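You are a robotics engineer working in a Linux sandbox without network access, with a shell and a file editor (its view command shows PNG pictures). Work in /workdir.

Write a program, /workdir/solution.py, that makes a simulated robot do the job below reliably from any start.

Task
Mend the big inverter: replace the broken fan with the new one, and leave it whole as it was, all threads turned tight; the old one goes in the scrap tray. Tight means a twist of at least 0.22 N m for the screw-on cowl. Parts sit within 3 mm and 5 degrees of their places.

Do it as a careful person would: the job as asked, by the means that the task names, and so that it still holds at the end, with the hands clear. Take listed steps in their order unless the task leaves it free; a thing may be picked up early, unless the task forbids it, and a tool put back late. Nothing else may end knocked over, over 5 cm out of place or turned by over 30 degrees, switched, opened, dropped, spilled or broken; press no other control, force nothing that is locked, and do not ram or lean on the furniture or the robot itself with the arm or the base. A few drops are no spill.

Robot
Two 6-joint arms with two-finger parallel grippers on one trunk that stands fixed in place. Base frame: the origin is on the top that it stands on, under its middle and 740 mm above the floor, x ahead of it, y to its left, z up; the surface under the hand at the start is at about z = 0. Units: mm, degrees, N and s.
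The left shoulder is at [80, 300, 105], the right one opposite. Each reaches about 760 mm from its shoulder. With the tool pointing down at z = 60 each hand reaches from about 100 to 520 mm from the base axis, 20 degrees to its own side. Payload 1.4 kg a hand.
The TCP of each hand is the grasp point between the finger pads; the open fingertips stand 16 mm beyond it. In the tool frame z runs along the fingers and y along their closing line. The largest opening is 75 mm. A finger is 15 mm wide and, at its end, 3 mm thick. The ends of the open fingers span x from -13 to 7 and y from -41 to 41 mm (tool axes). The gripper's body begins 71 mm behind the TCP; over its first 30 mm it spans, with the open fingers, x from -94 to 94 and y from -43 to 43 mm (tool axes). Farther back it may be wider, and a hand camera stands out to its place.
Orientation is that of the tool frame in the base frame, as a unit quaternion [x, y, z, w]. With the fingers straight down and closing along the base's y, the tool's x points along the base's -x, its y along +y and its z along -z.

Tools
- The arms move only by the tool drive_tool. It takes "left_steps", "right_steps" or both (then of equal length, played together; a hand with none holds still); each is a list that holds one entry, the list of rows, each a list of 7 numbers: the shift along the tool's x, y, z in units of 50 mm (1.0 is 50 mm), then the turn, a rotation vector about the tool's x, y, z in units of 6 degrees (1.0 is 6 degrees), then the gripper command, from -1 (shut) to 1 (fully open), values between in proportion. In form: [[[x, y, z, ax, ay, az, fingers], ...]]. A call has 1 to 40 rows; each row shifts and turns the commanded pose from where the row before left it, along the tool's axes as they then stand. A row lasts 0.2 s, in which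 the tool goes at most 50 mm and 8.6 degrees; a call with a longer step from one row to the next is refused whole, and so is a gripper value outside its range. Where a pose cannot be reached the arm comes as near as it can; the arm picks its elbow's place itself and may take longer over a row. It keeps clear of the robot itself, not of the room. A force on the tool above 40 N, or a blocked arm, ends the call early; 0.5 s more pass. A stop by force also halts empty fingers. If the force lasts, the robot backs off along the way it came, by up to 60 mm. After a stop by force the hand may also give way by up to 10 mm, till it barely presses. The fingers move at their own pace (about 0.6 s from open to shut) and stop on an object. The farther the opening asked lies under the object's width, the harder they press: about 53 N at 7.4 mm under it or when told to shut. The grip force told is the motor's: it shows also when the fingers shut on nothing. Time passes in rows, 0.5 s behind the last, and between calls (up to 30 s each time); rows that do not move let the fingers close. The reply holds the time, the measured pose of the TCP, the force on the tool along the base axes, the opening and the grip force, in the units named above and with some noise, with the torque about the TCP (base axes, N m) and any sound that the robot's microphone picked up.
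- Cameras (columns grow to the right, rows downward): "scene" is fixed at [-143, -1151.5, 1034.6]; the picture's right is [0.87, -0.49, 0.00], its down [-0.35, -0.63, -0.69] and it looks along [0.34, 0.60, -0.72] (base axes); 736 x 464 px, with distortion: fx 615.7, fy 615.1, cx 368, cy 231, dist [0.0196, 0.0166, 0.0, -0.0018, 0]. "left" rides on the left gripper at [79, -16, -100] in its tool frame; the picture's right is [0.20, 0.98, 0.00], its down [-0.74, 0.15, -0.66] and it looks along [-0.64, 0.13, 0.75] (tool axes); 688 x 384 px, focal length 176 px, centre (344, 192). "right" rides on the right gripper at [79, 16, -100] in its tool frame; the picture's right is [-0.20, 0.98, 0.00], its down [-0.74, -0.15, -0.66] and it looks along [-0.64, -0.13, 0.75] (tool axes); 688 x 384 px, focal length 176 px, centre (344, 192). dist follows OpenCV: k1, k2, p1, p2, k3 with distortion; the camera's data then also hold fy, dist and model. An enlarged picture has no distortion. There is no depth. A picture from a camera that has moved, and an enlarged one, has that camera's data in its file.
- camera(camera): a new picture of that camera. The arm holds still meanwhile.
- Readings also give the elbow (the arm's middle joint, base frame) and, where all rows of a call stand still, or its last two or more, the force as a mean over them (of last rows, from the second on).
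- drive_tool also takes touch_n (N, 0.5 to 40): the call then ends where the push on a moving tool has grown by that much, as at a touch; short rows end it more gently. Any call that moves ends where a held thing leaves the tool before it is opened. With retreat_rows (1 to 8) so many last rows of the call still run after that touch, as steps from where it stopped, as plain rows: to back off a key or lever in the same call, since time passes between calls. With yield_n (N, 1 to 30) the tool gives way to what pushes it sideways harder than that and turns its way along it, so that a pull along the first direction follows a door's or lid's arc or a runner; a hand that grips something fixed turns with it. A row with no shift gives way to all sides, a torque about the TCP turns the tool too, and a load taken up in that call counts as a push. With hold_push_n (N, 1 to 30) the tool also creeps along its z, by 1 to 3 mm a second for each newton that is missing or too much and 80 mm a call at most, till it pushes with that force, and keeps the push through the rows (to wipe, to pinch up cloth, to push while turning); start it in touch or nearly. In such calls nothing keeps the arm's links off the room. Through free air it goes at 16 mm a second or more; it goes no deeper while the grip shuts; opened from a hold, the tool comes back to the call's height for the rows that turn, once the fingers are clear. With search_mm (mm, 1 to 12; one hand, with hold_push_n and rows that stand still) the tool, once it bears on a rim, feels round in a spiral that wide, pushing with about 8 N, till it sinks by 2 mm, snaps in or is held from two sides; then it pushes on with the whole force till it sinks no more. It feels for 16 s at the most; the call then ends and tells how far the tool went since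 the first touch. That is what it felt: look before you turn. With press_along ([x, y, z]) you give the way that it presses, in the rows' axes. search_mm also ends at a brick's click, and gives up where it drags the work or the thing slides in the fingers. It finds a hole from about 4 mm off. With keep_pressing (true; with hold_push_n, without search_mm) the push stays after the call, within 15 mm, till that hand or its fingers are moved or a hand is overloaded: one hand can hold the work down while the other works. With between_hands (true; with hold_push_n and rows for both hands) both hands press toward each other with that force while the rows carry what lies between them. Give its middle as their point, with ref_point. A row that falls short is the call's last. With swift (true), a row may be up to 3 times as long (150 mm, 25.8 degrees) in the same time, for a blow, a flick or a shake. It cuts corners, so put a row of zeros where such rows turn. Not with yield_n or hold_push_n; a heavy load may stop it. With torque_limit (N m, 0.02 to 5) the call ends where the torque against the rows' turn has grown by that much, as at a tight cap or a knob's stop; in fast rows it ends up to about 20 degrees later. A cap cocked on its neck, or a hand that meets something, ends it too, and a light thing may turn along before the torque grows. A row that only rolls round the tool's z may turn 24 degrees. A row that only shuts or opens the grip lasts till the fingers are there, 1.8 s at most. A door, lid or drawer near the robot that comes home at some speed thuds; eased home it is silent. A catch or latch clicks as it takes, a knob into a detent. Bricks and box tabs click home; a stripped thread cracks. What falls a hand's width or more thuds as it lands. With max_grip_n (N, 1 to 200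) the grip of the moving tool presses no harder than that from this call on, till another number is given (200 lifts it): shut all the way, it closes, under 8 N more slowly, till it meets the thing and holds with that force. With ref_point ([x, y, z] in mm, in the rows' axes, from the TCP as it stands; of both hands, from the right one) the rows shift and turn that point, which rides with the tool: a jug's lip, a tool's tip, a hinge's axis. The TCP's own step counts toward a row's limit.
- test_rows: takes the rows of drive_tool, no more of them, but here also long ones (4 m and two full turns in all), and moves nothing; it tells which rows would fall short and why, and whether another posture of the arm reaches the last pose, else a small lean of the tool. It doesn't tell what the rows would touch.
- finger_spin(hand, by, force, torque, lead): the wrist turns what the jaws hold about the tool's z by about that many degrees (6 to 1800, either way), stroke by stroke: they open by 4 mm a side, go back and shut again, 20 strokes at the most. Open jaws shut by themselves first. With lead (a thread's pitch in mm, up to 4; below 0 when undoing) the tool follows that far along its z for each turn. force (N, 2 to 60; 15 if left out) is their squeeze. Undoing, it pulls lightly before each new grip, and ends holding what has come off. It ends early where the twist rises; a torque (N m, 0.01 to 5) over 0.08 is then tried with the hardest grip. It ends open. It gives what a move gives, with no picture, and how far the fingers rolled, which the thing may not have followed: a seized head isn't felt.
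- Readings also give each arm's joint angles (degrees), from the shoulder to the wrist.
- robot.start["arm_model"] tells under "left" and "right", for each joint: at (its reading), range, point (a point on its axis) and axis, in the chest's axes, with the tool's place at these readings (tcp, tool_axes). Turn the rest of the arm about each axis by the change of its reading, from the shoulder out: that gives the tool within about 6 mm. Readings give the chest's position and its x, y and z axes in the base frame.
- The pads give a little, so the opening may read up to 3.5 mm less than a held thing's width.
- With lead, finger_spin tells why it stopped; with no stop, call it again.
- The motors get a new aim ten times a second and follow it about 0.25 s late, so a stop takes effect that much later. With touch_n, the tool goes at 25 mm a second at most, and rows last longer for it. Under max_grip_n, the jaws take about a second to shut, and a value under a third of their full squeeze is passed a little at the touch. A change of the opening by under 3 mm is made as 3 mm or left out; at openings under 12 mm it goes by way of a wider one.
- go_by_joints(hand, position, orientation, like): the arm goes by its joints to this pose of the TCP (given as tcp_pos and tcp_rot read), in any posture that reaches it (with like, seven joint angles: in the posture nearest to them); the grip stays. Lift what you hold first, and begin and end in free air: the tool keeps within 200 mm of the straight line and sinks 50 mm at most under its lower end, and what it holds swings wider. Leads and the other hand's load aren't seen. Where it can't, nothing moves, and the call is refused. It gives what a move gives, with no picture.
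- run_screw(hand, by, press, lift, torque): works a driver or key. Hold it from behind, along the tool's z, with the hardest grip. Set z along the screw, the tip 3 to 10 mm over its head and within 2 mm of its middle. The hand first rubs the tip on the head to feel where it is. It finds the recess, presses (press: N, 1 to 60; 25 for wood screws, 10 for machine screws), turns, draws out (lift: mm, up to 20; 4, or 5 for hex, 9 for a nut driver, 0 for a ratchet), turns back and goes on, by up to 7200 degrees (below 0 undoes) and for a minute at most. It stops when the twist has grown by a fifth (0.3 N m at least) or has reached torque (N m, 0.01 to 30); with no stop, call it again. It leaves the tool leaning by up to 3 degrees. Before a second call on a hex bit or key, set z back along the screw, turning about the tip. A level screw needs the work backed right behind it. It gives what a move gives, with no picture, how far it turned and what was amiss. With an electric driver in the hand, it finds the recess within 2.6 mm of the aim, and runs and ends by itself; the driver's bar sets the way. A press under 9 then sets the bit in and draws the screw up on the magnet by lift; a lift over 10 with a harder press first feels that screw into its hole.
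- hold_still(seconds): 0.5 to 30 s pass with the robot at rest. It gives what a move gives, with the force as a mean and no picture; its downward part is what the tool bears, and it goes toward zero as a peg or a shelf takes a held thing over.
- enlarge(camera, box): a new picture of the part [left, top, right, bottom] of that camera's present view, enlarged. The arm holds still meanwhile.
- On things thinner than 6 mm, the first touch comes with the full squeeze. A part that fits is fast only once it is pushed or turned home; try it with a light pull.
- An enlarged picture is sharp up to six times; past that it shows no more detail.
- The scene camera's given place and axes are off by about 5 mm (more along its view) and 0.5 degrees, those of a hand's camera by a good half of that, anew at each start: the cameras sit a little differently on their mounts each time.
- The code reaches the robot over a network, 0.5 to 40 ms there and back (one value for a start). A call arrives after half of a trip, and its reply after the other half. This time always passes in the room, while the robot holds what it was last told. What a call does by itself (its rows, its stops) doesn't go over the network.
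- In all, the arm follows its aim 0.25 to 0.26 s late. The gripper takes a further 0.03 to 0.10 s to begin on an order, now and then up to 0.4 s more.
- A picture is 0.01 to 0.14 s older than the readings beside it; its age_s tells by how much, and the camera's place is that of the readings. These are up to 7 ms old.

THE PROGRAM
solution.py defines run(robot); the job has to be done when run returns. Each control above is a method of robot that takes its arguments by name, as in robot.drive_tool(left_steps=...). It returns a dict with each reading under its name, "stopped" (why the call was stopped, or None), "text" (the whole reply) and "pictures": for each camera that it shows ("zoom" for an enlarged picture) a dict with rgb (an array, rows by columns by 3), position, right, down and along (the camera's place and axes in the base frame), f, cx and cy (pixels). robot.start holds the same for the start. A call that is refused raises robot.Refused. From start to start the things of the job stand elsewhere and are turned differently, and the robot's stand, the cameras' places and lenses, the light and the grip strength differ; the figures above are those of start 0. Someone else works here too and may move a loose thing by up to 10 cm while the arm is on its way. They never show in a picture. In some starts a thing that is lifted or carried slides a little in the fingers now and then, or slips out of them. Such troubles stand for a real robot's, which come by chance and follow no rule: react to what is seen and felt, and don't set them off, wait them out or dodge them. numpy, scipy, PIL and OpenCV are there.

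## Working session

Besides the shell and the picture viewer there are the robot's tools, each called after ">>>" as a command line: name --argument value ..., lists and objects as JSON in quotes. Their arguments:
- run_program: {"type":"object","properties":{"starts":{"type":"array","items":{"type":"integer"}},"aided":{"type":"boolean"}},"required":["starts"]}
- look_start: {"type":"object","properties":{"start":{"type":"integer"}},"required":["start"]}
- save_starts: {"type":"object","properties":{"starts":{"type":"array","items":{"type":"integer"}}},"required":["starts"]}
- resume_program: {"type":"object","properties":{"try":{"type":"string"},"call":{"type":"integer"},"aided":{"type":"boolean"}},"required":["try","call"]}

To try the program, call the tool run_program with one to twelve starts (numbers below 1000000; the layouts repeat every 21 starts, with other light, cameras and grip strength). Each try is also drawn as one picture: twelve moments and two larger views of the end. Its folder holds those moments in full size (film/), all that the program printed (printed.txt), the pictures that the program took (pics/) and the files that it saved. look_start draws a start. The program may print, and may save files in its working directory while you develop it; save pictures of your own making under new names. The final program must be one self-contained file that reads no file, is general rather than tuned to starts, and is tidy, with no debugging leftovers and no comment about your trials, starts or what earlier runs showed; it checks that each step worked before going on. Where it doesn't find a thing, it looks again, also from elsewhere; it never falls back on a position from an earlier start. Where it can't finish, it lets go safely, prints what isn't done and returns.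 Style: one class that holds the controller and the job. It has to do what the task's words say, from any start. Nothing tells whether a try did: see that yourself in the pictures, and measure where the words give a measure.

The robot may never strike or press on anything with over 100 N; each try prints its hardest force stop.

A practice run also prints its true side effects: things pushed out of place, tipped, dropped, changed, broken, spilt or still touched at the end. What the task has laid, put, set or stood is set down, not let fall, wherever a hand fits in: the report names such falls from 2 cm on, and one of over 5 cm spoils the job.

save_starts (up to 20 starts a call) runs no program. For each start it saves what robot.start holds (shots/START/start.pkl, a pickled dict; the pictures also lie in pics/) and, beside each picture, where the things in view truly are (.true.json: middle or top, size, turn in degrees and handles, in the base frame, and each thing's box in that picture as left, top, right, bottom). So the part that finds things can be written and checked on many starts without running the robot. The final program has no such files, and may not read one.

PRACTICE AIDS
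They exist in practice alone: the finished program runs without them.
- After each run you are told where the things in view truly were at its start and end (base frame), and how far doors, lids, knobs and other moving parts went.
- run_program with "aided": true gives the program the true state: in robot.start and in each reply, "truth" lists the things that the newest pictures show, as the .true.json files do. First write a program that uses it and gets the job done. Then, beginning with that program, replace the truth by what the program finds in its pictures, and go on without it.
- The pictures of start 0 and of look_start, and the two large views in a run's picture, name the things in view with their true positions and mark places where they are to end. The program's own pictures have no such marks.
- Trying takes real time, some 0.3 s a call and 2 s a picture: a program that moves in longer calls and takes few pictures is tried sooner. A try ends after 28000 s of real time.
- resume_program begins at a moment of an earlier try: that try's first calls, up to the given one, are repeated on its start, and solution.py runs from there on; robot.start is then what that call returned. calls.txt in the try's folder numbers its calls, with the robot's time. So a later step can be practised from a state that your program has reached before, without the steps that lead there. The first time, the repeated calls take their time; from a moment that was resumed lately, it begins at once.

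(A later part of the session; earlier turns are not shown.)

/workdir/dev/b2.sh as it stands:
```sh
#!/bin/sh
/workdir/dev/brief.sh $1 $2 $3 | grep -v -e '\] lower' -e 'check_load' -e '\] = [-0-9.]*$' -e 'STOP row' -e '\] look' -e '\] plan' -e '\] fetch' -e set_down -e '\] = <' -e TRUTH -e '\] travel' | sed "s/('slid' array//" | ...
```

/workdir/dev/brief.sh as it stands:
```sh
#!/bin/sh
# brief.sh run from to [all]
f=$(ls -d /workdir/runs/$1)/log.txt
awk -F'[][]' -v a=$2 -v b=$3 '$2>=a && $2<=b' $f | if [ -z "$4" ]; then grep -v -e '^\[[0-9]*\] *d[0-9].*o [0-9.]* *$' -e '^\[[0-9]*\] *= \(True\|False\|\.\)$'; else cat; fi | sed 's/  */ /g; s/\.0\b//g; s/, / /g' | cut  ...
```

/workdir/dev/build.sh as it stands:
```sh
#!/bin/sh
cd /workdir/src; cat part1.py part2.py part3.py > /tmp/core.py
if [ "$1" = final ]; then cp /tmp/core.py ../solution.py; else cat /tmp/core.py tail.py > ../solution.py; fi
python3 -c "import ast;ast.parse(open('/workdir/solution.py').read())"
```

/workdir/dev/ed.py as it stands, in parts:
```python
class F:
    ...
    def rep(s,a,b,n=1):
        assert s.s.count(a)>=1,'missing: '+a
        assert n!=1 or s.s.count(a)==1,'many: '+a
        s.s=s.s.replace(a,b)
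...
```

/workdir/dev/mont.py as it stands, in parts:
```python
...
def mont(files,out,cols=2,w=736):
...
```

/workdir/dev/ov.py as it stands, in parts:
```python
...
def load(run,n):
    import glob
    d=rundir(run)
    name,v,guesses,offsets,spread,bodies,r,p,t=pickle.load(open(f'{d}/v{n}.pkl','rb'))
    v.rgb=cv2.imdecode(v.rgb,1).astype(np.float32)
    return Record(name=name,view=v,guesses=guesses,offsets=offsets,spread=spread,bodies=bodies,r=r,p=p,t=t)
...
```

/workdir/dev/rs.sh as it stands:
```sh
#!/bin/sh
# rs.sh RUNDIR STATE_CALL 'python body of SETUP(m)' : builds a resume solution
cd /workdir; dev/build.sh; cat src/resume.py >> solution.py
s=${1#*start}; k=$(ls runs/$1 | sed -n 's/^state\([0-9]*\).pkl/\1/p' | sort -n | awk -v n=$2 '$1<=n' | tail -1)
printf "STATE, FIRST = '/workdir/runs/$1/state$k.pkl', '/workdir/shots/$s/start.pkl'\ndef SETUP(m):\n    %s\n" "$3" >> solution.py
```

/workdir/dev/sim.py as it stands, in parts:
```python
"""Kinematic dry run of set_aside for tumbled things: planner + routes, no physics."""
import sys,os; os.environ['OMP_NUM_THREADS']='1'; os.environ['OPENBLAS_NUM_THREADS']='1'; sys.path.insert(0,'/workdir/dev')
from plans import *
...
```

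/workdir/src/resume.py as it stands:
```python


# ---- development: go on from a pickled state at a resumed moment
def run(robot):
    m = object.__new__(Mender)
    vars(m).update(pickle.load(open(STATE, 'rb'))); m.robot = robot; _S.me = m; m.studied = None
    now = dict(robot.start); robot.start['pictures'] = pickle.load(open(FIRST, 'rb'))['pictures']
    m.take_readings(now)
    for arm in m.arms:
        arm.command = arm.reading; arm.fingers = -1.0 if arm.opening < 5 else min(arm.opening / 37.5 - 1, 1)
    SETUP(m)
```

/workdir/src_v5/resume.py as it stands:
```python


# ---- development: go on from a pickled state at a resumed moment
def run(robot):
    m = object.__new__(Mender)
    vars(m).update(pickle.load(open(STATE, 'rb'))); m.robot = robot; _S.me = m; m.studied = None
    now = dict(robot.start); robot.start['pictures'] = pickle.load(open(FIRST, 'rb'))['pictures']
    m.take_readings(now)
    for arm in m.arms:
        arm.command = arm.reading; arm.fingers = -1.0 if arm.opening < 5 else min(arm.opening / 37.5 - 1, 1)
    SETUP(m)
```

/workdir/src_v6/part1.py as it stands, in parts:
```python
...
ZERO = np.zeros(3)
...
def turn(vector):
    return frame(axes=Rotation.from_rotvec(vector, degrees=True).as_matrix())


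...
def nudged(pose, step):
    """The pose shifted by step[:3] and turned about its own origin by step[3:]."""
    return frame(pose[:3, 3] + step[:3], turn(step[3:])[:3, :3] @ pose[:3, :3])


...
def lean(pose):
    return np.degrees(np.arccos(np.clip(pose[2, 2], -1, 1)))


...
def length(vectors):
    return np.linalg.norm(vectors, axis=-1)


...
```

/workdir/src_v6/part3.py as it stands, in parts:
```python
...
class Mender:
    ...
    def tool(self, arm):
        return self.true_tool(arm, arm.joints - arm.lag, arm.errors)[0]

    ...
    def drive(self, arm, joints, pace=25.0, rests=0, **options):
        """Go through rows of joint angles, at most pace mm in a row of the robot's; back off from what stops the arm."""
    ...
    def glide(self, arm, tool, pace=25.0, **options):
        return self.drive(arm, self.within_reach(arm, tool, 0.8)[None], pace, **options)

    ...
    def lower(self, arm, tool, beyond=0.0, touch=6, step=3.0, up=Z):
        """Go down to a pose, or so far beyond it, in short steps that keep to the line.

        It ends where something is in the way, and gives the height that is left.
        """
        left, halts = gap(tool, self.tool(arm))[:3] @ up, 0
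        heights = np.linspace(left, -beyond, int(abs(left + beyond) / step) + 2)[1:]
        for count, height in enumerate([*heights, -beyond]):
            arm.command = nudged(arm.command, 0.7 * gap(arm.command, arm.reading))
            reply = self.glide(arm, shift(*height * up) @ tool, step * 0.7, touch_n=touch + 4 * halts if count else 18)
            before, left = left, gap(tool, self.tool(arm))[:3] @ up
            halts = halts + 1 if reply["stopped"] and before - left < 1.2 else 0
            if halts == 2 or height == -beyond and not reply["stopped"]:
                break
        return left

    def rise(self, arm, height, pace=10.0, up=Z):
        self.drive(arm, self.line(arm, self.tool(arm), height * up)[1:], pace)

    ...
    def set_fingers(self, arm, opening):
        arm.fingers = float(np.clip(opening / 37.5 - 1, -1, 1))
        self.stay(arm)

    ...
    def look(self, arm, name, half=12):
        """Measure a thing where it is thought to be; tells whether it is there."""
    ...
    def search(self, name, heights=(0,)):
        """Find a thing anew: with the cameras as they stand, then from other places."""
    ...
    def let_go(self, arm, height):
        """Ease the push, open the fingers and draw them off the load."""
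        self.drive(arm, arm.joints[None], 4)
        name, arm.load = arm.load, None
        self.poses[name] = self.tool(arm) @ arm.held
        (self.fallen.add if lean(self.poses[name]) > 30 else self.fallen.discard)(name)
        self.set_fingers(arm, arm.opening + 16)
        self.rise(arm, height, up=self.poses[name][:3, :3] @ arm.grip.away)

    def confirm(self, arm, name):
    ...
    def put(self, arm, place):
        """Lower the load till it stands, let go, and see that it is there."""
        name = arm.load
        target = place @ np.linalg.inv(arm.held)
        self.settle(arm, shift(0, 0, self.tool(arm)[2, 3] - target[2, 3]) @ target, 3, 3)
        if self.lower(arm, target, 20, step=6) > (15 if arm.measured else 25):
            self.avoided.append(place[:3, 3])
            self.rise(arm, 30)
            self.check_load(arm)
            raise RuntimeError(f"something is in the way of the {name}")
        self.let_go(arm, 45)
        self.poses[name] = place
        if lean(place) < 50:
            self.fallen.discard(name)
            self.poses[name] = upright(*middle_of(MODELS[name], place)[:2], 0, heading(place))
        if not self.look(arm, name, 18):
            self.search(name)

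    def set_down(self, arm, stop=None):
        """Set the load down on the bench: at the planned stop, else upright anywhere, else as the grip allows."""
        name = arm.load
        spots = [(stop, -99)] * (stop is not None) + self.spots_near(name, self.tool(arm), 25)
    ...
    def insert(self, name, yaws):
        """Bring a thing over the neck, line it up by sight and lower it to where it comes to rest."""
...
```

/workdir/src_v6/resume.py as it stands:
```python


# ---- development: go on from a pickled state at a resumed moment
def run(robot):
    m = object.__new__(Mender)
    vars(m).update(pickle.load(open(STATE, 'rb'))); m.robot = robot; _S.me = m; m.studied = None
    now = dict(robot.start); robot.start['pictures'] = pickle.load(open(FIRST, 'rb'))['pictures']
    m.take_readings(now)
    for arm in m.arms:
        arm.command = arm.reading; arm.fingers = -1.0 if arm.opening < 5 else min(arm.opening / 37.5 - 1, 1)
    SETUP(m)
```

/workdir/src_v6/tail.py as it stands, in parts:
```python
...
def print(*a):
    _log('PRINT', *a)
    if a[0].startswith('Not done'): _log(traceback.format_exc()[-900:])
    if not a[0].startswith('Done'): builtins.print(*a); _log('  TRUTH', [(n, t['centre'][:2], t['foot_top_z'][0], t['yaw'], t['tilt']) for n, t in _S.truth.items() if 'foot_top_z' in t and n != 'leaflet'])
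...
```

```bash
cd /workdir && dev/brief.sh 043_start101 80 101 all | cut -c1-170; echo ...; dev/b2.sh 043_start101 190 900 170 | grep -v -e check_place -e 'cowl FAIL <.*0\.[0-2][0-9] [0-9]* truth' | head -70
```

```text
[80] v9 cowl FAIL <196.6 44 105.5 y81.9 l34.9> 0.00 0 ('slid' array([-19.7 -0.  -19.4 -0.  -20.  0. ])) truth ([229 59] 60 -123 41)
[80] put right <223.7 51.6 31.5 y60 l35>
[80] lower right <211.3 30.3 79.7 y149.9 l80> 20
[81] d2 <210.9 29.8 144.1 y149.9 l79.9> e [ 0.5 -0.9 -0.6 -0.4 -0.5 -0.1] F [0.5 -1.4 1.8] Tz -0.01 o 36.3 
[82] d2 <212 31.7 141.5 y149.7 l80.3> e [ 0.1 1.8 2.4 0. -0.6 -0.1] F [0.3 -0.2 3] Tz 0.06 o 36.3 
[83] d2 <212 30.6 134.3 y149.6 l79.9> e [ 0.6 0.3 0.8 -0.3 -0.5 -0.3] F [0.8 0.2 2.5] Tz 0.03 o 36.3 
[84] d2 <211.8 29.3 128 y149.6 l79.9> e [ 0.1 -0.6 0.2 -0.3 -0.3 -0.2] F [-0.5 -0.9 3] Tz 0 o 36.3 
[85] d2 <211.4 30.5 120.8 y149.7 l80> e [-0.3 0.6 -1.3 -0.2 -0.3 -0.1] F [-0.2 -0.7 2.9] Tz -0.02 o 36.3 
[86] d2 <210.9 29.6 116.4 y149.7 l80.3> e [ 0.1 -0.8 0. 0.3 0. -0.3] F [0.3 0.7 1.4] Tz -0.02 o 34 
[87] d2 <210.1 30.3 111.3 y150.1 l80.3> e [ 0.1 -0.6 0.6 0.5 0.2 -0.1] F [-0.8 -0.3 2.8] Tz -0.03 o 34 
[88] d2 <210.6 30.2 105 y150 l79.7> e [-0.7 -0.2 0. -0.2 0.2 0.1] F [-0.5 0.5 2.8] Tz -0.04 o 34 
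[89] d2 <211 32 99.4 y150 l79.8> e [-1. 1.8 0. -0.1 0.3 0.1] F [-0.5 -0.7 2.8] Tz 0.04 o 34 
[90] d2 <210.8 31 94.3 y150 l80.2> e [0.3 0.5 0.7 0.3 0.1 0. ] F [-0.6 -0.3 2.8] Tz 0.01 o 34 
[91] d2 <212.5 30.1 93 y149.7 l81.4> e [ 1.3 0.1 4.9 1.5 -0. -0.2] F [-1.6 0 3.9] Tz -0.06 o 34 
[92] d3 <212.6 32.4 91.7 y149.8 l82.4> e [-0. 3.1 9.4 2.2 -0.9 0.1] F [0.3 -3.1 2.7] Tz 0.03 o 34 
[93] d3 <213.2 33 91.5 y149.7 l83.2> e [ 2.8 3. 14.9 3.1 -1.1 -0.4] F [0.2 1.6 -5.4] Tz -0.02 o 34 STOP row 3 the force on the tool changed by as muc 
[94] d5 <213.2 31.9 89.2 y149.6 l84.4> e [ 2.9 2.1 18.3 4.2 -1.6 -0.4] F [-1.3 -2.4 3.1] Tz -0.02 o 34 
[95] d5 <213.8 32.5 90.2 y149.5 l84.7> e [ 1.7 3.6 25. 4.5 -1.7 -0.3] F [0.5 1.8 -4.6] Tz 0.03 o 34 STOP row 2 the force on the tool changed by as muc 
[96] d8 <214 33.3 89 y149.6 l85.4> e [ 2.6 4.3 29.5 4.5 -3.2 -0.1] F [-1.2 3.6 6.3] Tz -0.04 o 34 STOP row 6 the force on the tool changed by as muc 
[97] d8 <214.1 33.4 89.3 y149.6 l85.4> e [ 2.8 4.3 29.8 4.5 -3.2 -0.2] F [-0.4 -0.3 3.7] Tz -0.01 o 34 STOP row 4 the force on the tool changed by as muc 
[97] = 9.62
[98] d1 <214.1 33.3 89.3 y149.6 l85.5> e [ 0. 0. -0. 0.1 -0. 0. ] F [0.1 -0.2 3.7] Tz -0.03 o 34 
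[99] d1 <214.1 33.4 89.5 y149.6 l85.5> e [ 0. 0.1 0.2 0.1 -0. 0. ] F [-0.8 -0.2 -0.8] Tz -0.01 o 50.2 
[100] d8 <191 -4.8 95.5 y150.4 l75.2> e [-0.4 0.6 2.5 0.4 -0.5 0.4] F [0.8 2.4 -3.5] Tz 0.06 o 50.2 
[100] look right cowl 18
[101] v10 cowl FAIL <250.2 44.2 0.8 y64.8 l0.1> 0.05 7 truth ([208 17] -8 -118 47)
[101] = False
[101] search cowl
...
[199] study cowl [230. 62.5 0. ]
[201] approach right <230 62.5 155 y64.9 l12>
[206] t65 cowl FAIL truth ([265 97 32] 155)
[206] approach right <230 62.5 155 y114.9 l12>
[211] t66 cowl OK [270. 98.3 36.2] lean 153 axis [ 0.3 -0.4 -0.9] truth ([265 97 32] 155)
[211] approach right <267.4 101.9 155 y13.8 l12>
[215] t67 cowl OK [270.9 99.3 35.3] lean 155 axis [ 0.3 -0.3 -0.9] truth ([265 97 32] 155)
[215] = (right grip(w38.72 c35 phi115) <223.7 51.6 31.1 y95.2 l35>)
[216] approach right <260.1 57.2 55.1 y-6.2 l49.4> [ -9. -22.5 20.8]
[232] t68 cowl OK [271.9 101.8 33.7] lean 156 axis [ 0.2 -0.3 -0.9] truth ([265 97 32] 155)
[241] PRINT Setback: the fingers were stopped short of the cowl.
[241] = (right grip(w38.72 c35 phi113) <223.7 51.6 31.1 y95.2 l35>)
[242] approach right <243.7 66.1 45.7 y163.8 l53> [-21.9 -17.6 15.3]
[256] t69 cowl OK [270.6 103.2 35.4] lean 157 axis [ 0.3 -0.3 -0.9] truth ([265 97 32] 155)
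[262] clasp right cowl grip(w38.72 c35 phi113)
[266] v70 cowl FAIL <240.8 109.5 115.9 y-111.7 l14.8> 0.00 0 ([-19.  0.  -15.8 0.  -20.  -0. ])) truth ([266 101] 23 38 155)
[266] approach right <231.4 25.7 76.3 y-30.3 l77.5> [ 0. 0. 72.]
[271] v71 cowl FAIL <233 28.2 104.1 y75.2 l38.9> 0.00 0 ([-19.  0.  -15.8 0.  -20.  -0. ])) truth ([229 63] 63 110 33)
[271] put right <223.7 51.6 31.1 y95.2 l35>
[292] search cowl
[300] approach right <103.9 -135.7 205 y75 l12>
[312] approach right <190.1 -190.6 205 y40 l12>
[322] approach right <229.9 -299.9 205 y0 l12>
[333] approach right <190.1 -409.2 205 y-40 l12>
[343] approach right <103.9 -464.1 205 y-75 l12>
[356] approach left <236.1 152.3 205 y-40 l12>
[367] approach left <119.4 77.9 205 y-75 l12>
[378] approach left <289.9 300.1 205 y0 l12>
[389] study cowl [230. 62.5 0. ]
[390] approach right <230 62.5 155 y64.9 l12>
[395] t127 cowl OK [247.8 88.7 35. ] lean 155 axis [-0.3 0.3 -0.9] truth ([242 85 32] 155)
[395] approach right <250.7 85.6 155 y112.5 l12>
[399] t128 cowl OK [245.2 87. 34.6] lean 155 axis [-0.3 0.3 -0.9] truth ([242 85 32] 155)
[399] = (right grip(w44 c25 phi90) <180 -0.1 31.5 y-25.3 l35>)
[400] approach right <193.6 96.8 65.6 y92.2 l74.8> [-28.2 8.9 12.2]
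[405] t129 cowl OK [245.7 88. 33.1] lean 154 axis [-0.3 0.3 -0.9] truth ([242 85 32] 155)
[411] clasp right cowl grip(w44 c25 phi90)
[415] v130 cowl FAIL <242.8 110.5 115 y-61.1 l28.1> 0.00 0 ([-29.3 0.  -13.3 0.  -20.  0. ])) truth ([240 95] 14 -135 154)
[415] approach right <176 -37.2 84.4 y-20.9 l58.7> [ 0. 0. 72.]
[415] approach right <176 12.8 84.4 y-20.9 l58.7> [ 0. 0. 72.]
[415] approach right <226 -37.2 84.4 y-20.9 l58.7> [ 0. 0. 72.]
[415] approach right <181 -39.7 80.4 y-25.9 l55.2> [ 0. 0. 72.]
[415] approach right <181 10.3 80.4 y-25.9 l55.2> [ 0. 0. 72.]
[415] approach right <226 12.8 84.4 y-20.9 l58.7> [ 0. 0. 72.]
[415] approach right <176 6.2 63.8 y-23.4 l70.2> [ 0. 0. 72.]
[415] approach right <226 56.2 63.8 y-23.4 l70.2> [ 0. 0. 72.]
[415] approach right <228 55.2 61.1 y-25.4 l68.1> [ 0. 0. 72.]
[415] approach right <178 5.2 61.1 y-25.4 l68.1> [ 0. 0. 72.]
[415] approach right <231 10.3 80.4 y-25.9 l55.2> [ 0. 0. 72.]
[415] approach right <176 -29.7 98.5 y-17.9 l49.3> [ 0. 0. 72.]
[415] approach right <226 -29.7 98.5 y-17.9 l49.3> [ 0. 0. 72.]
[415] approach right <207 17.8 80.4 y4.1 l55.2> [ 0. 0. 72.]
[423] v131 cowl FAIL <212 42.2 108.7 y-16.9 l34.7> 0.00 0 ([-29.3 0.  -13.3 0.  -20.  0. ])) truth ([179 65] 57 -129 35)
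[423] put right <180 49.9 31.1 y-0 l35>
[443] v132 cowl OK <172.8 73.8 0.3 y58.1 l0.4> 0.86 115 truth ([165 72] 0 -121 0)
[443] STEP <lambda> real 749s
[443] STEP <lambda> real 749s
```

```bash
cd /workdir && cat dev/ed.py && cat > /tmp/e1.py <<'EOF'
import sys; sys.path.insert(0,'/workdir/dev')
from ed import F
with F('part3.py') as f:
    f.rep('''        """Ease the push, open the fingers and draw them off the load."""
        self.drive(arm, arm.joints[None], 4)
        name, arm.load = arm.load, None
        self.poses[name] = self.tool(arm) @ arm.held
        (self.fallen.add if lean(self.poses[name]) > 30 else self.fallen.discard)(name)
        self.set_fingers(arm, arm.opening + 16)
        self.rise(arm, height, up=self.poses[name][:3, :3] @ arm.grip.away)
''','''        """Ease the push, open the fingers and draw them off the load, so steeply that it can't ride along on one."""
        self.drive(arm, arm.joints[None], 4)
        name, arm.load = arm.load, None
        pose = self.poses[name] = self.tool(arm) @ arm.held
        (self.fallen.add if lean(pose) > 30 else self.fallen.discard)(name)
        away = pose[:3, :3] @ arm.grip.away
        pitch = max(38 - np.degrees(np.arcsin(min(away[2], 1))), 0) * (lean(pose) < 60)
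        self.set_fingers(arm, arm.opening + 16 + 0.4 * pitch)
        if pitch:
            spin = pitch * np.cross(away, Z) / length(away[:2])
            self.glide(arm, nudged(self.tool(arm), np.r_[ZERO, spin]))
            away = turn(spin)[:3, :3] @ away
        self.rise(arm, height, up=away)
''')
    f.rep('''        if not self.look(arm, name, 18):
            self.search(name)

    def set_down''','''        if not self.look(arm, name, 18):
            if lean(place) > 10:
                self.fallen.add(name)
            self.search(name)

    def set_down''')
    f.rep('''halts = halts + 1 if reply["stopped"] and before - left < 1.2 else 0''','''halts = halts + 1 if (reply["stopped"] or left - height > 13) and before - left < 1.2 else 0''')
EOF
python3 /tmp/e1.py && dev/rs.sh 037_start101 225 "m.fallen={'cowl'}; m.poses['cowl']=frame([172,42,0]); m.search('cowl'); m.attempt(m.remove_cowl); m.withdraw()"
```

```text
class F:
    def __init__(s,p): s.p='/workdir/src/'+p; s.s=open(s.p).read()
    def __enter__(s): return s
    def __exit__(s,t,*a):
        if t is None: open(s.p,'w').write(s.s)
    def rep(s,a,b,n=1):
        assert s.s.count(a)>=1,'missing: '+a
        assert n!=1 or s.s.count(a)==1,'many: '+a
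        s.s=s.s.replace(a,b)
    def between(s,a,b,new):
        assert s.s.count(a)==1,'count: '+a
        i=s.s.index(a); j=s.s.index(b,i); s.s=s.s[:i]+new+s.s[j:]
```

>>> resume_program --try "037_start101" --call 225 --aided true

```text
start 101: the program ran to its end; ended at 509 s after 115 calls; force stops 0; side effects: none; picture: runs/044_start101/film.png
truly, at the start (base frame, mm): big inverter middle [362.0, -145.0, 49.0], turned -111.0 degrees; new fan middle [376.0, 176.0, 21.0], turned 48.0 degrees; screw-on cowl middle [346.0, -187.0, 118.0], turned -111.0 degrees; mend scrap top [333.0, -451.0, 4.0], turned -124.0 degrees; scrap tray middle [333.0, -451.0, 15.0], turned -124.0 degrees; leaflet middle [654.0, -52.0, 203.0], turned -93.0 degrees
truly, at the end (base frame, mm): big inverter middle [362.0, -145.0, 49.0], turned -111.0 degrees; dust filter middle [346.0, -187.0, 102.0], turned -111.0 degrees; new fan middle [376.0, 176.0, 21.0], turned 48.0 degrees; screw-on cowl middle [204.0, 37.0, 32.0], turned 1.0 degrees; mend scrap top [333.0, -451.0, 4.0], turned -124.0 degrees; scrap tray middle [333.0, -451.0, 15.0], turned -124.0 degrees
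```

```bash
cd /workdir && dev/b2.sh 044_start101 9 400 170 | head -40; dev/brief.sh 044_start101 88 103 all | cut -c1-130
```

```text
[9] t2 cowl OK [174.4 45.3 33.3] lean 178 axis [-0. 0. -1.] truth ([172 42 32] 180)
[9] STEP remove_cowl real 40s
[9] = (right grip(w4 c25 phi180) <230 62.5 64 y-120 l0>)
[10] approach right <125.2 63.6 72 y68.6 l1.5> [ 0.1 -0.8 32. ]
[15] t3 cowl OK [176.6 45.6 34.5] lean 179 axis [ 0. 0. -1.] truth ([172 42 32] 180)
[22] clasp right cowl grip(w4 c25 phi180)
[26] v4 cowl FAIL <179.8 60.1 125.4 y-143 l22.2> 0.00 0 ([-10.  0.  -17.5 -0.  -20.  -0. ])) truth ([174 55] 40 100 178)
[26] approach right <177 62.9 68 y90 l0.1> [ 0. 0. 72.]
[31] v5 cowl FAIL <230.5 71.9 155.9 y-121.3 l25.1> 0.00 0 ([-10.  0.  -17.5 -0.  -20.  -0. ])) truth ([226 69] 67 122 175)
[31] put right <230 62.5 64 y-120 l0>
[52] t6 cowl OK [231.2 67.4 34.9] lean 179 axis [ 0. -0. -1.] truth ([227 67 32] 180)
[52] = (right grip(w38.72 c35 phi115) <223.7 51.6 31.5 y60 l35>)
[53] approach right <207.5 26.5 41.3 y-30 l65.1> [-14.6 -25.1 13.5]
[68] t7 cowl OK [234.9 73.4 32.6] lean 179 axis [-0. 0. -1.] truth ([227 67 32] 180)
[74] clasp right cowl grip(w38.72 c35 phi115)
[78] v8 cowl FAIL <245 49.7 120.9 y-138.1 l7.5> 0.00 0 ([-19.5 -0.  -19.4 -0.  -20.  0. ])) truth ([231 68] 42 119 172)
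[78] approach right <211.8 30.6 79.6 y150 l80> [ 0. 0. 72.]
[83] v9 cowl FAIL <197.2 44.8 106.7 y81.7 l34.7> 0.00 0 ([-19.5 -0.  -19.4 -0.  -20.  0. ])) truth ([223 61] 53 -7 39)
[83] put right <223.7 51.6 31.5 y60 l35>
[105] v10 cowl FAIL <217.2 44.1 -6.4 y68.4 l0.1> 0.10 13 truth ([214 53] -17 -8 50)
[105] search cowl
[106] study cowl [230. 62.5 0. ]
[106] approach right <230 62.5 155 y64.9 l12>
[111] t11 cowl OK [206.8 39. 34.2] lean 0 axis [0. 0. 1.] truth ([204 37 32] 0)
[111] v12 cowl OK <206.9 39.2 1.5 y-0.6 l0.3> 0.93 147 truth ([204 37] 0 1 0)
[111] STEP <lambda> real 226s
[111] STEP <lambda> real 226s
[88] d2 <212.3 29.7 123.2 y149.9 l80.1> e [ 0.3 -0.8 0.3 0.2 0. -0. ] F [-0.8 1.1 2.5] Tz -0.01 o 36.6 
[89] d2 <212.5 30.9 117.2 y149.9 l80> e [-0. 0.6 0.1 0.1 0.1 -0. ] F [-1.2 -0.1 2.5] Tz -0.05 o 36.6 
[90] d2 <212.6 31 112 y149.9 l80> e [-0.1 0.7 0.6 0.1 0.2 -0.1] F [-0.1 -0.7 2.7] Tz -0.01 o 36.6 
[91] d2 <211.8 29.5 104.3 y150 l79.9> e [ 0.9 -1.5 -1.3 -0. 0.2 -0.1] F [-0.4 -0.1 2.8] Tz -0.05 o 36.6 
[92] d2 <211.6 31.6 99.7 y150.3 l79.9> e [ 0.3 0.7 -0.2 0. 0.3 0.2] F [-1.5 -0.3 3.1] Tz -0.05 o 36.6 
[93] d2 <211.8 32.4 92.9 y150.3 l79.6> e [-1. 2. -1.2 -0.3 0.4 0.3] F [0.2 0.6 3] Tz -0.03 o 36.6 
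[94] d2 <209.9 32.4 87.5 y150.4 l80> e [-2.3 1.8 -0.8 0.1 0.2 0.3] F [1.3 0.9 2.8] Tz 0.04 o 36.6 
[95] d2 <210.5 31.7 84 y150.1 l80.4> e [ 0.1 0.5 1.4 0.5 0.1 -0.1] F [-1.3 0.6 1.9] Tz 0.03 o 36.6 
[96] d2 <212.5 31.7 82.9 y149.9 l81.4> e [ 1. 1.4 6. 1.4 -0.4 -0.1] F [-2 -0.5 3.8] Tz 0.02 o 36.6 
[97] d3 <213.4 31.5 81.4 y149.9 l82.1> e [ 1.4 1.6 10.3 1.9 -1.1 0. ] F [0.3 0.2 5] Tz 0.01 o 36.6 
[98] d4 <213.5 31.8 79.6 y149.9 l83.4> e [ 0.8 2.2 14.4 3. -1.7 -0. ] F [-0.2 -1.8 6.6] Tz 0.08 o 36.6 
[99] d4 <214.5 32.1 80.3 y149.6 l84> e [ 2.5 2.4 20.8 3.3 -2.5 -0.3] F [-0.6 1.1 -7.1] Tz -0.04 o 36.6 STOP row 4 the force on the
[100] d6 <213.8 32.5 79.9 y149.7 l83.9> e [ 2.1 2.7 20.5 3. -2.8 -0.2] F [-0.2 -0.2 2.7] Tz 0.02 o 36.6 STOP row 3 the force on th
[100] = 0.37
[101] d1 <213.8 32.5 79.9 y149.7 l83.9> e [ 0. -0. 0. -0. -0. -0.] F [0.5 -0.3 1.5] Tz 0 o 36.6 
[102] d1 <213.7 32.4 80.5 y149.7 l84.1> e [ 0.3 -0.1 0.4 0.2 0.1 -0. ] F [-0.1 1.2 -6.7] Tz 0 o 65.7 
[103] d5 <217.1 37.2 88.2 y150 l55.2> e [ 4.4 4.9 7.3 2.9 -1.2 -0.3] F [0.7 0.1 -3.1] Tz -0.02 o 65.7 
```

```bash
cd /workdir && dev/brief.sh 044_start101 103 111 all | cut -c1-130; ls runs/044_start101/pics | tail -12; ls runs/044_start101/film; cat dev/mont.py
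```

```text
[103] d5 <217.1 37.2 88.2 y150 l55.2> e [ 4.4 4.9 7.3 2.9 -1.2 -0.3] F [0.7 0.1 -3.1] Tz -0.02 o 65.7 
[104] d8 <200.3 8.9 116.6 y150.4 l55.6> e [-0.1 2.8 0.9 0.7 0.3 0.6] F [1.4 2.1 -1.6] Tz 0.09 o 65.7 
[104] look right cowl 18
[105] v10 cowl FAIL <217.2 44.1 -6.4 y68.4 l0.1> 0.10 13 truth ([214 53] -17 -8 50)
[105] = False
[105] search cowl
[106] study cowl [230. 62.5 0. ]
[106] approach right <230 62.5 155 y64.9 l12>
[108] d3 <200.4 10.7 156.5 y150.5 l56.7> e [ 0.6 1.8 1.3 1.1 -0.1 0.1] F [0.8 -0.3 -2.8] Tz 0.02 o 65.7 
[109] d21 <232.8 64.3 155.8 y66.2 l12.9> e [ 4.1 1.1 0.6 0.8 -0.7 0.9] F [-3.7 -6.4 -3.8] Tz 0.07 o 65.7 
[110] d1 <229.3 62.1 155.2 y64.6 l11.8> e [-0.6 -0.4 0.3 -0.2 0.2 -0.2] F [-3.2 -6.7 -3.7] Tz 0.05 o 65.7 
[110] = True
[110] look right cowl 25
[111] t11 cowl OK [206.8 39. 34.2] lean 0 axis [0. 0. 1.] truth ([204 37 32] 0)
[111] v12 cowl OK <206.9 39.2 1.5 y-0.6 l0.3> 0.93 147 truth ([204 37] 0 1 0)
[111] = True
[111] = True
[111] STEP <lambda> real 226s
[111] STEP <lambda> real 226s
[111] travel right <229.9 -299.9 205 y0 l12>
335_zoom.json
335_zoom.png
346_zoom.json
346_zoom.png
351_zoom.json
351_zoom.png
374_zoom.json
374_zoom.png
375_right.json
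375_right.png
380_zoom.json
380_zoom.png
00_316s.png
01_333s.png
02_351s.png
03_351s.png
04_370s.png
05_390s.png
06_411s.png
07_442s.png
08_465s.png
09_465s.png
10_503s.png
11_509s.png
import sys,cv2,numpy as np
def mont(files,out,cols=2,w=736):
    L=[]
    for f in files:
        im=cv2.imread(f) if isinstance(f,str) else f
        h=int(round(w*0.627))
        sc=min(w/im.shape[1],h/im.shape[0])
        im=cv2.resize(im,None,fx=sc,fy=sc,interpolation=cv2.INTER_AREA if sc<1 else cv2.INTER_CUBIC)
        c=np.zeros((h,w,3),np.uint8); c[:min(h,im.shape[0]),:min(w,im.shape[1])]=im[:h,:w]
        if isinstance(f,str): cv2.putText(c,'/'.join(f.split('/')[-3:])[-40:],(4,h-5),0,.45,(0,255,0),1)
        L.append(c)
    while len(L)%cols: L.append(np.zeros_like(L[0]))
    cv2.imwrite(out,np.vstack([np.hstack(L[i:i+cols]) for i in range(0,len(L),cols)]))
if __name__=='__main__':
    cols=int(sys.argv[1]); w=int(sys.argv[2])
    mont(sys.argv[3:],'/workdir/pics/a.png',cols,w)
```

```bash
cd /workdir && R=runs/044_start101; python3 - <<'EOF'
import cv2,sys
sys.path.insert(0,'dev')
from mont import mont
R='runs/044_start101/'
L=[cv2.imread(R+'pics/374_zoom.png'),cv2.imread(R+'pics/375_right.png')]+[cv2.imread(R+'film/'+f) for f in ('08_465s.png','10_503s.png')]
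print([l.shape for l in L])
mont(L,'pics/a.png',2,640)
EOF
```

```text
[(384, 688, 3), (384, 688, 3), (400, 640, 3), (400, 640, 3)]
```

View /workdir/pics/a.png

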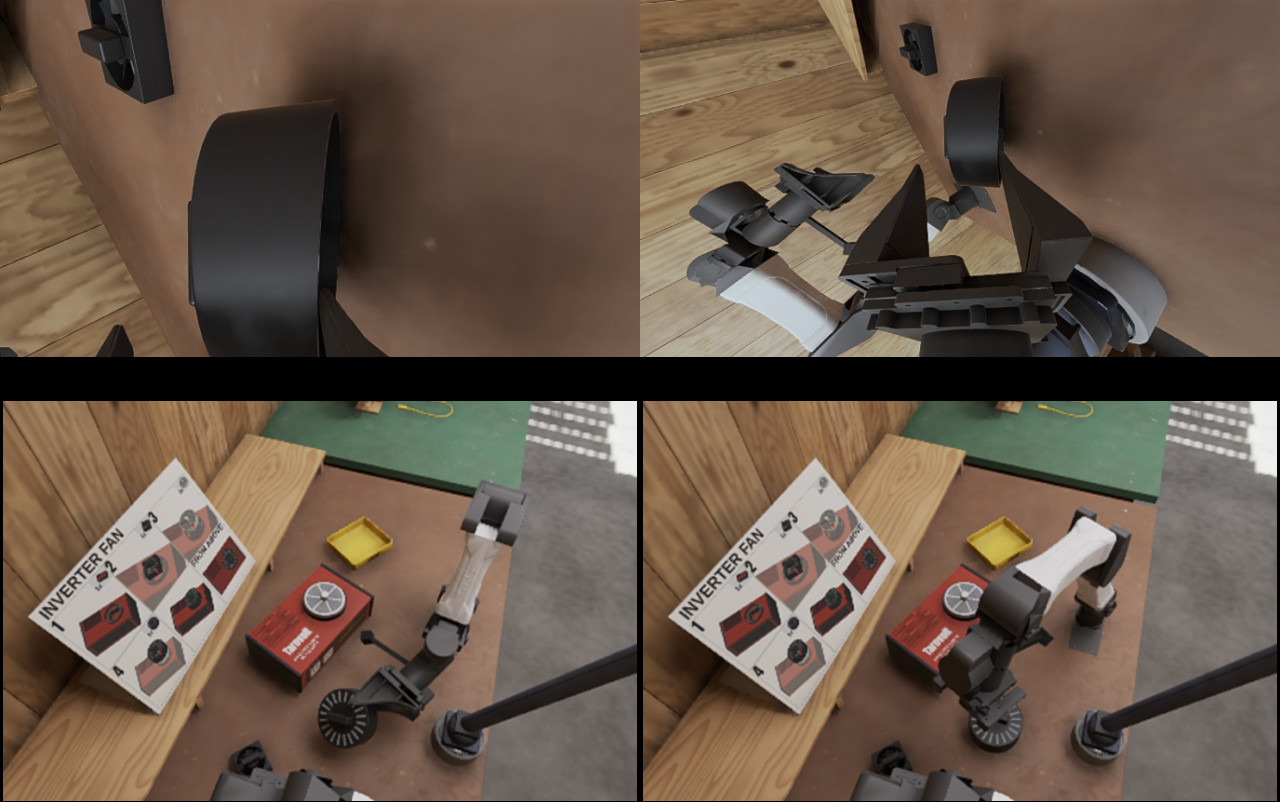

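```bash
cd /workdir && cat > /tmp/e1.py <<'EOF'
import sys; sys.path.insert(0,'/workdir/dev')
from ed import F
with F('part3.py') as f:
    f.rep('''            spin = pitch * np.cross(away, Z) / length(away[:2])
            self.glide(arm, nudged(self.tool(arm), np.r_[ZERO, spin]))
''','''            back = pitch * away * (1, 1, 0) / length(away[:2])
            spin = np.cross(back, Z)
            self.glide(arm, nudged(self.tool(arm), np.r_[1.4 * back, spin]))
''')
EOF
python3 /tmp/e1.py && dev/rs.sh 037_start101 225 "m.fallen={'cowl'}; m.poses['cowl']=frame([172,42,0]); m.search('cowl'); m.attempt(m.remove_cowl); m.withdraw()"
```

```text
(no output)
```

>>> resume_program --try "037_start101" --call 225 --aided true

```text
start 101: the program ran to its end; ended at 525 s after 117 calls; force stops 0; side effects: none; picture: runs/045_start101/film.png
truly, at the start (base frame, mm): big inverter middle [362.0, -145.0, 49.0], turned -111.0 degrees; new fan middle [376.0, 176.0, 21.0], turned 48.0 degrees; screw-on cowl middle [346.0, -187.0, 118.0], turned -111.0 degrees; mend scrap top [333.0, -451.0, 4.0], turned -124.0 degrees; scrap tray middle [333.0, -451.0, 15.0], turned -124.0 degrees; leaflet middle [654.0, -52.0, 203.0], turned -93.0 degrees
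truly, at the end (base frame, mm): big inverter middle [362.0, -145.0, 49.0], turned -111.0 degrees; dust filter middle [346.0, -187.0, 102.0], turned -111.0 degrees; new fan middle [376.0, 176.0, 21.0], turned 48.0 degrees; screw-on cowl middle [202.0, 19.0, 32.0], turned -29.0 degrees; mend scrap top [333.0, -451.0, 4.0], turned -124.0 degrees; scrap tray middle [333.0, -451.0, 15.0], turned -124.0 degrees
```

```bash
cd /workdir && dev/b2.sh 045_start101 9 400 170 | head -40; dev/brief.sh 045_start101 100 109 all | cut -c1-130
```

```text
[9] t2 cowl OK [175.4 45.4 33.2] lean 179 axis [ 0. 0. -1.] truth ([172 42 32] 180)
[9] STEP remove_cowl real 40s
[9] = (right grip(w4 c25 phi180) <230 62.5 64 y-120 l0>)
[10] approach right <143.7 87.2 72 y36.7 l1> [-0. -0.6 32. ]
[15] t3 cowl OK [177.1 44.8 33.9] lean 180 axis [ 0. -0. -1.] truth ([172 42 32] 180)
[22] clasp right cowl grip(w4 c25 phi180)
[26] v4 cowl FAIL <186.6 60.1 129.1 y-175.5 l22.2> 0.00 0 ([-10.8 0.  -17.3 -0.  -20.  -0. ])) truth ([178 57] 44 100 178)
[26] approach right <177 63.8 70.2 y90 l0.4> [ 0. 0. 72.]
[31] v5 cowl FAIL <229.9 73.3 154.5 y-121.2 l24.9> 0.00 0 ([-10.8 0.  -17.3 -0.  -20.  -0. ])) truth ([226 70] 67 154 175)
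[31] put right <230 62.5 64 y-120 l0>
[53] t6 cowl OK [231.3 68.2 34.3] lean 179 axis [ 0. 0. -1.] truth ([226 68 32] 180)
[53] = (right grip(w38.72 c35 phi115) <223.7 51.6 31.5 y60 l35>)
[54] approach right <207.6 27.3 40.6 y-30 l65.3> [-14.6 -25.1 13.4]
[67] t7 cowl OK [233.6 72.6 33.5] lean 179 axis [-0. 0. -1.] truth ([226 68 32] 180)
[74] clasp right cowl grip(w38.72 c35 phi115)
[78] v8 cowl FAIL <243 47.7 120.4 y-138.2 l7.4> 0.00 0 ([-19.6 -0.  -19.1 -0.  -20.  0. ])) truth ([231 66] 39 152 173)
[78] approach right <211.3 31 79.6 y150.3 l80> [ 0. 0. 72.]
[83] v9 cowl FAIL <198.5 45 107.8 y81.6 l34.9> 0.00 0 ([-19.6 -0.  -19.1 -0.  -20.  0. ])) truth ([225 63] 67 -33 39)
[83] put right <223.7 51.6 31.5 y60 l35>
[105] v10 cowl FAIL <211.6 46.6 -5.1 y65.8 l0.7> 0.21 31 truth ([201 19] 0 -29 0)
[105] search cowl
[106] study cowl [230. 62.5 0. ]
[106] approach right <230 62.5 155 y64.9 l12>
[110] t11 cowl OK [207.4 26.5 21. ] lean 26 axis [-0.1 -0.4 0.9] truth ([202 19 32] 0)
[110] v12 cowl OK <218.1 41.4 -5.3 y148.2 l29.1> 0.68 88 truth ([202 19] 0 -29 0)
[110] approach right <230 62.5 155 y114.9 l12>
[114] t13 cowl OK [205.1 21.7 34.5] lean 0 axis [ 0. -0. 1.] truth ([202 19 32] 0)
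[114] v14 cowl OK <205.2 21.9 2.4 y-30.3 l0.2> 0.95 143 truth ([202 19] 0 -29 0)
[114] STEP <lambda> real 256s
[114] STEP <lambda> real 256s
[100] d5 <212.1 33.8 79.9 y150.1 l84> e [ 1. 3.6 20.4 3.3 -2.4 -0. ] F [-1.6 -0.4 3.1] Tz -0.02 o 37 STOP row 4 the force on the t
[100] = 0.31
[101] d1 <212.1 33.8 79.9 y150.1 l84> e [ 0. -0. -0. -0. -0. -0.] F [0 0.2 3] Tz 0.02 o 37 
[102] d1 <212.3 33.6 78.1 y150.1 l83.8> e [ 0.2 -0.2 -1.8 -0.3 -0. -0.1] F [-0.3 1.7 -1.2] Tz 0.01 o 66 
[103] d5 <194.2 -0.1 85.3 y150.5 l54.5> e [ 3.9 5.9 6.7 2.3 -1.5 0.3] F [-0.5 -0.4 -2.8] Tz 0.01 o 66 
[104] d8 <175.1 -28.3 112.3 y151.5 l54.6> e [-0.8 2. -0.6 0.2 -0. 0.9] F [1.4 0.8 -3.1] Tz 0.1 o 66 
[104] look right cowl 18
[105] v10 cowl FAIL <211.6 46.6 -5.1 y65.8 l0.7> 0.21 31 truth ([201 19] 0 -29 0)
[105] = False
[105] search cowl
[106] study cowl [230. 62.5 0. ]
[106] approach right <230 62.5 155 y64.9 l12>
[108] d3 <174.4 -26.1 156.4 y151.6 l55.5> e [-0.9 2.5 1.3 1. 0.1 0.2] F [1.5 -0.3 -2.4] Tz 0.03 o 66 
[109] d20 <231.3 64 155.2 y66.1 l12.9> e [ 2.7 0.8 -0.1 0.5 -1.1 0.7] F [-3.3 -6.4 -3.6] Tz 0 o 66 
[109] = True
[109] look right cowl 25
```

```bash
cd /workdir; dev/b2.sh 037_start94 225 280 150 | grep -v check_place | head -40; ls runs/037_start94 | grep state; echo; dev/b2.sh 037_start98 140 210 150 | grep -v check_place | head -30;  ls runs/037_start98 | grep state
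```

```text
[226] d4 <236.7 -169.3 112.1 y16.9 l10.2> e [ 0.8 1.2 -1.5 -0. -0. 0.2] F [-3.3 -1.5 -3.2] Tz -0.01 o 11.2 ['heard: pop']
[228] v37 old fan OK <241.2 -166.6 107 y-162.8 l1> 0.92 78 ([ 0.3 -0.1 -0.1 0.3 -0.  -0.2])) truth ([238 -167] 105 -162 1)
[228] approach right <422.5 -482.2 48.9 y-72.8 l10> [ 0. 0. 45.]
[234] v38 old fan OK <425.5 -482.1 47.7 y107.9 l0.6> 0.73 62 ([-0.1 -0.1 0.4 -0.3 0.2 0.2])) truth ([424 -482] 43 108 2)
[235] v39 tray OK <422.3 -478.9 1.9 y-72.2 l1.3> 0.95 55 truth ([422 -478] 0 -72 0)
[235] put right <422.4 -478.8 5.9 y107.8 l1.3>
[251] v40 old fan OK <422.4 -479.9 7.6 y107.7 l1.3> 0.74 78 truth ([424 -478] 4 108 0)
[251] PRINT Done: scrap the old fan.
[251] STEP fit_new_fan real 393s
[251] insert new fan ((0 0) (180 0))
[251] = (right grip(w12 c7 phi30) None)
[252] approach right <307.5 184.4 44.2 y94.9 l30> [ 0. 0. 32.]
[260] v41 new fan OK <302.7 190.2 7.2 y-85.6 l0.6> 0.96 114 truth ([299 188] 0 -85 0)
[268] clasp right new fan grip(w12 c7 phi30)
[271] find_fallen right
[273] search new fan
[274] study new fan [306.2 197. 0. ]
[274] approach right <306.2 197 113 y63.6 l12>
[275] test right hand would fall short: row 17 18 (row 17: the arm would meet the other arm; short by 7 mm and 2 degrees; another posture of the arm r
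[275] approach right <306.2 197 113 y113.6 l12>
[276] test right hand would fall short: row 12 15 16 (row 12: the arm would meet the other arm; short by 5 mm and 0 degrees; no clear posture reaches 
[276] study new fan [320. 212. 0.]
[276] approach right <320 212 113 y63.1 l12>
[277] test right hand would fall short: row 21 (row 21: the arm would meet the other arm; short by 15 mm and 3 degrees; another posture of the arm rea
[277] approach right <320 212 113 y113.1 l12>
[278] test right hand would fall short: row 12 15 16 (row 12: the arm would meet the other arm; short by 5 mm and 0 degrees; no clear posture reaches 
[279] study new fan [136. 140. 0.]
[279] approach right <136 140 113 y80.2 l12>
state0.pkl
state166.pkl
state208.pkl
state251.pkl
state53.pkl

[143] t21 cowl FAIL truth ([121 -167 37] 147)
[143] study cowl [ 348. -200. 88.]
[143] approach right <348 -200 243 y19.2 l12>
[148] t22 cowl OK [ 364. -193.5 61.8] lean 173 axis [-0.1 0.1 -1. ] truth ([121 -167 37] 147)
[148] approach right <348 -200 243 y69.2 l12>
[152] t23 cowl OK [ 369.3 -180.7 61.4] lean 138 axis [ 0.4 0.6 -0.7] truth ([121 -166 37] 147)
[153] study cowl [ 132. -140. 0.]
[153] approach right <132 -140 155 y65.8 l12>
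[158] t24 cowl FAIL truth ([121 -166 37] 147)
[158] approach right <132 -140 155 y115.8 l12>
[162] t25 cowl OK [ 121.8 -161. 41.4] lean 148 axis [-0.3 -0.4 -0.9] truth ([121 -166 37] 147)
[162] approach right <125.2 -156.9 155 y14.5 l12>
[166] t26 cowl OK [ 124.1 -162.7 39.8] lean 148 axis [-0.3 -0.4 -0.8] truth ([121 -166 37] 148)
[166] PRINT Setback: the cowl slipped out of the hand.
[166] = (right grip(w4 c35 phi155) <134.5 -38.2 62.2 y150 l24>)
[167] approach right <105.3 -104.9 62.3 y31.2 l13> [10.5 13.4 27.1]
[173] t27 cowl OK [ 122.9 -163.6 40.9] lean 147 axis [-0.3 -0.4 -0.8] truth ([121 -166 37] 148)
[179] clasp right cowl grip(w4 c35 phi155)
[183] v28 cowl FAIL <142.5 -133.5 125.2 y97.6 l11.7> 0.00 0 ([-10.6 0.  -18.6 0.  -20.  -0. ])) truth ([125 -156] 10 177 149)
[183] approach right <83.8 -39.2 79 y87 l12.4> [ 0. 0. 72.]
[189] v29 cowl FAIL <139.6 -29 151.7 y147.1 l11.9> 0.00 0 ([-10.6 0.  -18.6 0.  -20.  -0. ])) truth ([127 -51] 44 -126 156)
[189] put right <134.5 -38.2 62.2 y150 l24>
[206] t30 cowl OK [123.6 -61. 35.7] lean 179 axis [ 0. 0. -1.] truth ([122 -65 32] 180)
[206] = (right grip(w4 c25 phi180) <238.9 -446 62.2 y90 l24>)
[207] approach right <75.5 -39.2 74 y64.8 l1> [-0.1 -0.6 32. ]
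state0.pkl
state40.pkl
state525.pkl
state539.pkl
```

```bash
cd /workdir && dev/rs.sh 037_start94 273 "m.fallen={'new fan'}; m.poses['new fan']=frame([306,197,0]); m.search('new fan'); m.attempt(m.fit_new_fan); m.withdraw()"
```

```text
(no output)
```

>>> resume_program --try "037_start94" --call 273 --aided true

```text
start 94: the program crashed; ended at 324 s after 9 calls; force stops 0; side effects: none; picture: runs/046_start94/film.png
truly, at the start (base frame, mm): big inverter middle [277.0, -156.0, 49.0], turned -162.0 degrees; new fan middle [299.0, 188.0, 21.0], turned -85.0 degrees; screw-on cowl middle [234.0, -170.0, 118.0], turned -162.0 degrees; mend scrap top [422.0, -478.0, 4.0], turned -72.0 degrees; scrap tray middle [422.0, -478.0, 15.0], turned -72.0 degrees; leaflet middle [646.0, -137.0, 203.0], turned -89.0 degrees
truly, at the end (base frame, mm): big inverter middle [277.0, -156.0, 49.0], turned -162.0 degrees; new fan middle [318.0, 202.0, 21.0], turned -73.0 degrees; screw-on cowl middle [227.0, 26.0, 32.0], turned -119.0 degrees; broken fan middle [424.0, -478.0, 25.0], turned 108.0 degrees; mend scrap top [422.0, -478.0, 4.0], turned -72.0 degrees
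Traceback (most recent call last):
  File "solution.py", line 1819, in run
    SETUP(m)
    ~~~~~^^^
  File "solution.py", line 1822, in SETUP
    m.fallen={'new fan'}; m.poses['new fan']=frame([306,197,0]); m.search('new fan'); m.attempt(m.fit_new_fan); m.withdraw()
                                                                 ~~~~~~~~^^^^^^^^^^^
  File "solution.py", line 1760, in g
    try: r = f(self, *a, **k)
             ~^^^^^^^^^^^^^^^
  File "solution.py", line 1088, in search
    return self.search_fallen(name, last)
           ~~~~~~~~~~~~~~~~~~^^^^^^^^^^^^
  File "solution.py", line 1100, in search_fallen
    if self.study(name, place):
       ~~~~~~~~~~^^^^^^^^^^^^^
  File "solution.py", line 1760, in g
    try: r = f(self, *a, **k)
             ~^^^^^^^^^^^^^^^
  File "solution.py", line 1053, in study
    for count, arm in enumerate(self.viewpoints(name), 1):
                      ~~~~~~~~~^^^^^^^^^^^^^^^^^^^^^^^^^^
  File "solution.py", line 1044, in viewpoints
    if self.approach(arm, spot @ shift(-back, 0, 0) @ turn(-12 * Y) @ FLIP):
       ~~~~~~~~~~~~~^^^^^^^^^^^^^^^^^^^^^^^^^^^^^^^^^^^^^^^^^^^^^^^^^^^^^^^
  File "solution.py", line 1760, in g
    try: r = f(self, *a, **k)
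             ~^^^^^^^^^^^^^^^
  File "solution.py", line 874, in approach
    self.follow(arm, *legs)
    ~~~~~~~~~~~^^^^^^^^^^^^
  File "solution.py", line 857, in follow
    raise RuntimeError(f"the {arm.name} hand fell short")
RuntimeError: the right hand fell short
```

```bash
cd /workdir && dev/brief.sh 046_start94 0 20 all | cut -c1-220
```

```text
[0] search new fan
[1] study new fan [306. 197. 0.]
[1] approach right <306 197 113 y63.7 l12>
[3] d6 <293.9 182.7 184.2 y69.6 l34.6> e [-11.4 -14.3 -1.4 -3.3 0.8 5.5] F [-6.3 -16 -1.1] Tz 0.82 o 74.9 
[4] d3 <299 187.4 181.7 y64.7 l34.8> e [ -5.3 -10.3 -3.9 -2.9 1.3 0.9] F [-6.5 -17.8 0.6] Tz 1.15 o 74.9 
[5] d2 <302.2 190.5 181.7 y63.9 l35.7> e [-2.1 -7.2 -3.8 -2.2 0.7 -0.2] F [-2 -9.1 8.4] Tz 1.21 o 74.9 
[6] d5 <311.8 222.3 144.7 y61.4 l36.4> e [ 8.3 23.5 32.8 7.6 -1.2 -1.1] F [-5.4 -15.4 16.1] Tz 1.06 o 74.9 ["right hand out of reach approached as far as the arm can: row 5 (row 5: the arm c
[7] d6 <309.5 224.4 138.5 y60.9 l36.4> e [ 4. 26.6 26.6 7.8 -0.4 -0.7] F [-5.4 -15.4 19.4] Tz 1.01 o 74.9 ['right hand out of reach approached as far as the arm can: row 4 (row 4: the arm wo
[8] d5 <309.2 224.7 138.9 y60.9 l36.5> e [ 4.9 26.3 27. 7.9 -0.3 -0.7] F [-5.3 -15.7 18.8] Tz 1.01 o 74.9 ['right hand out of reach approached as far as the arm can: row 1 (row 1: the arm wo
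[9] d5 <309.2 224.7 138.9 y60.9 l36.5> e [ 4.6 26.4 27. 7.9 -0.3 -0.7] F [-4.8 -16.4 18.5] Tz 1.01 o 74.9 ['right hand out of reach approached as far as the arm can: row 1 (row 1: the arm wo
```

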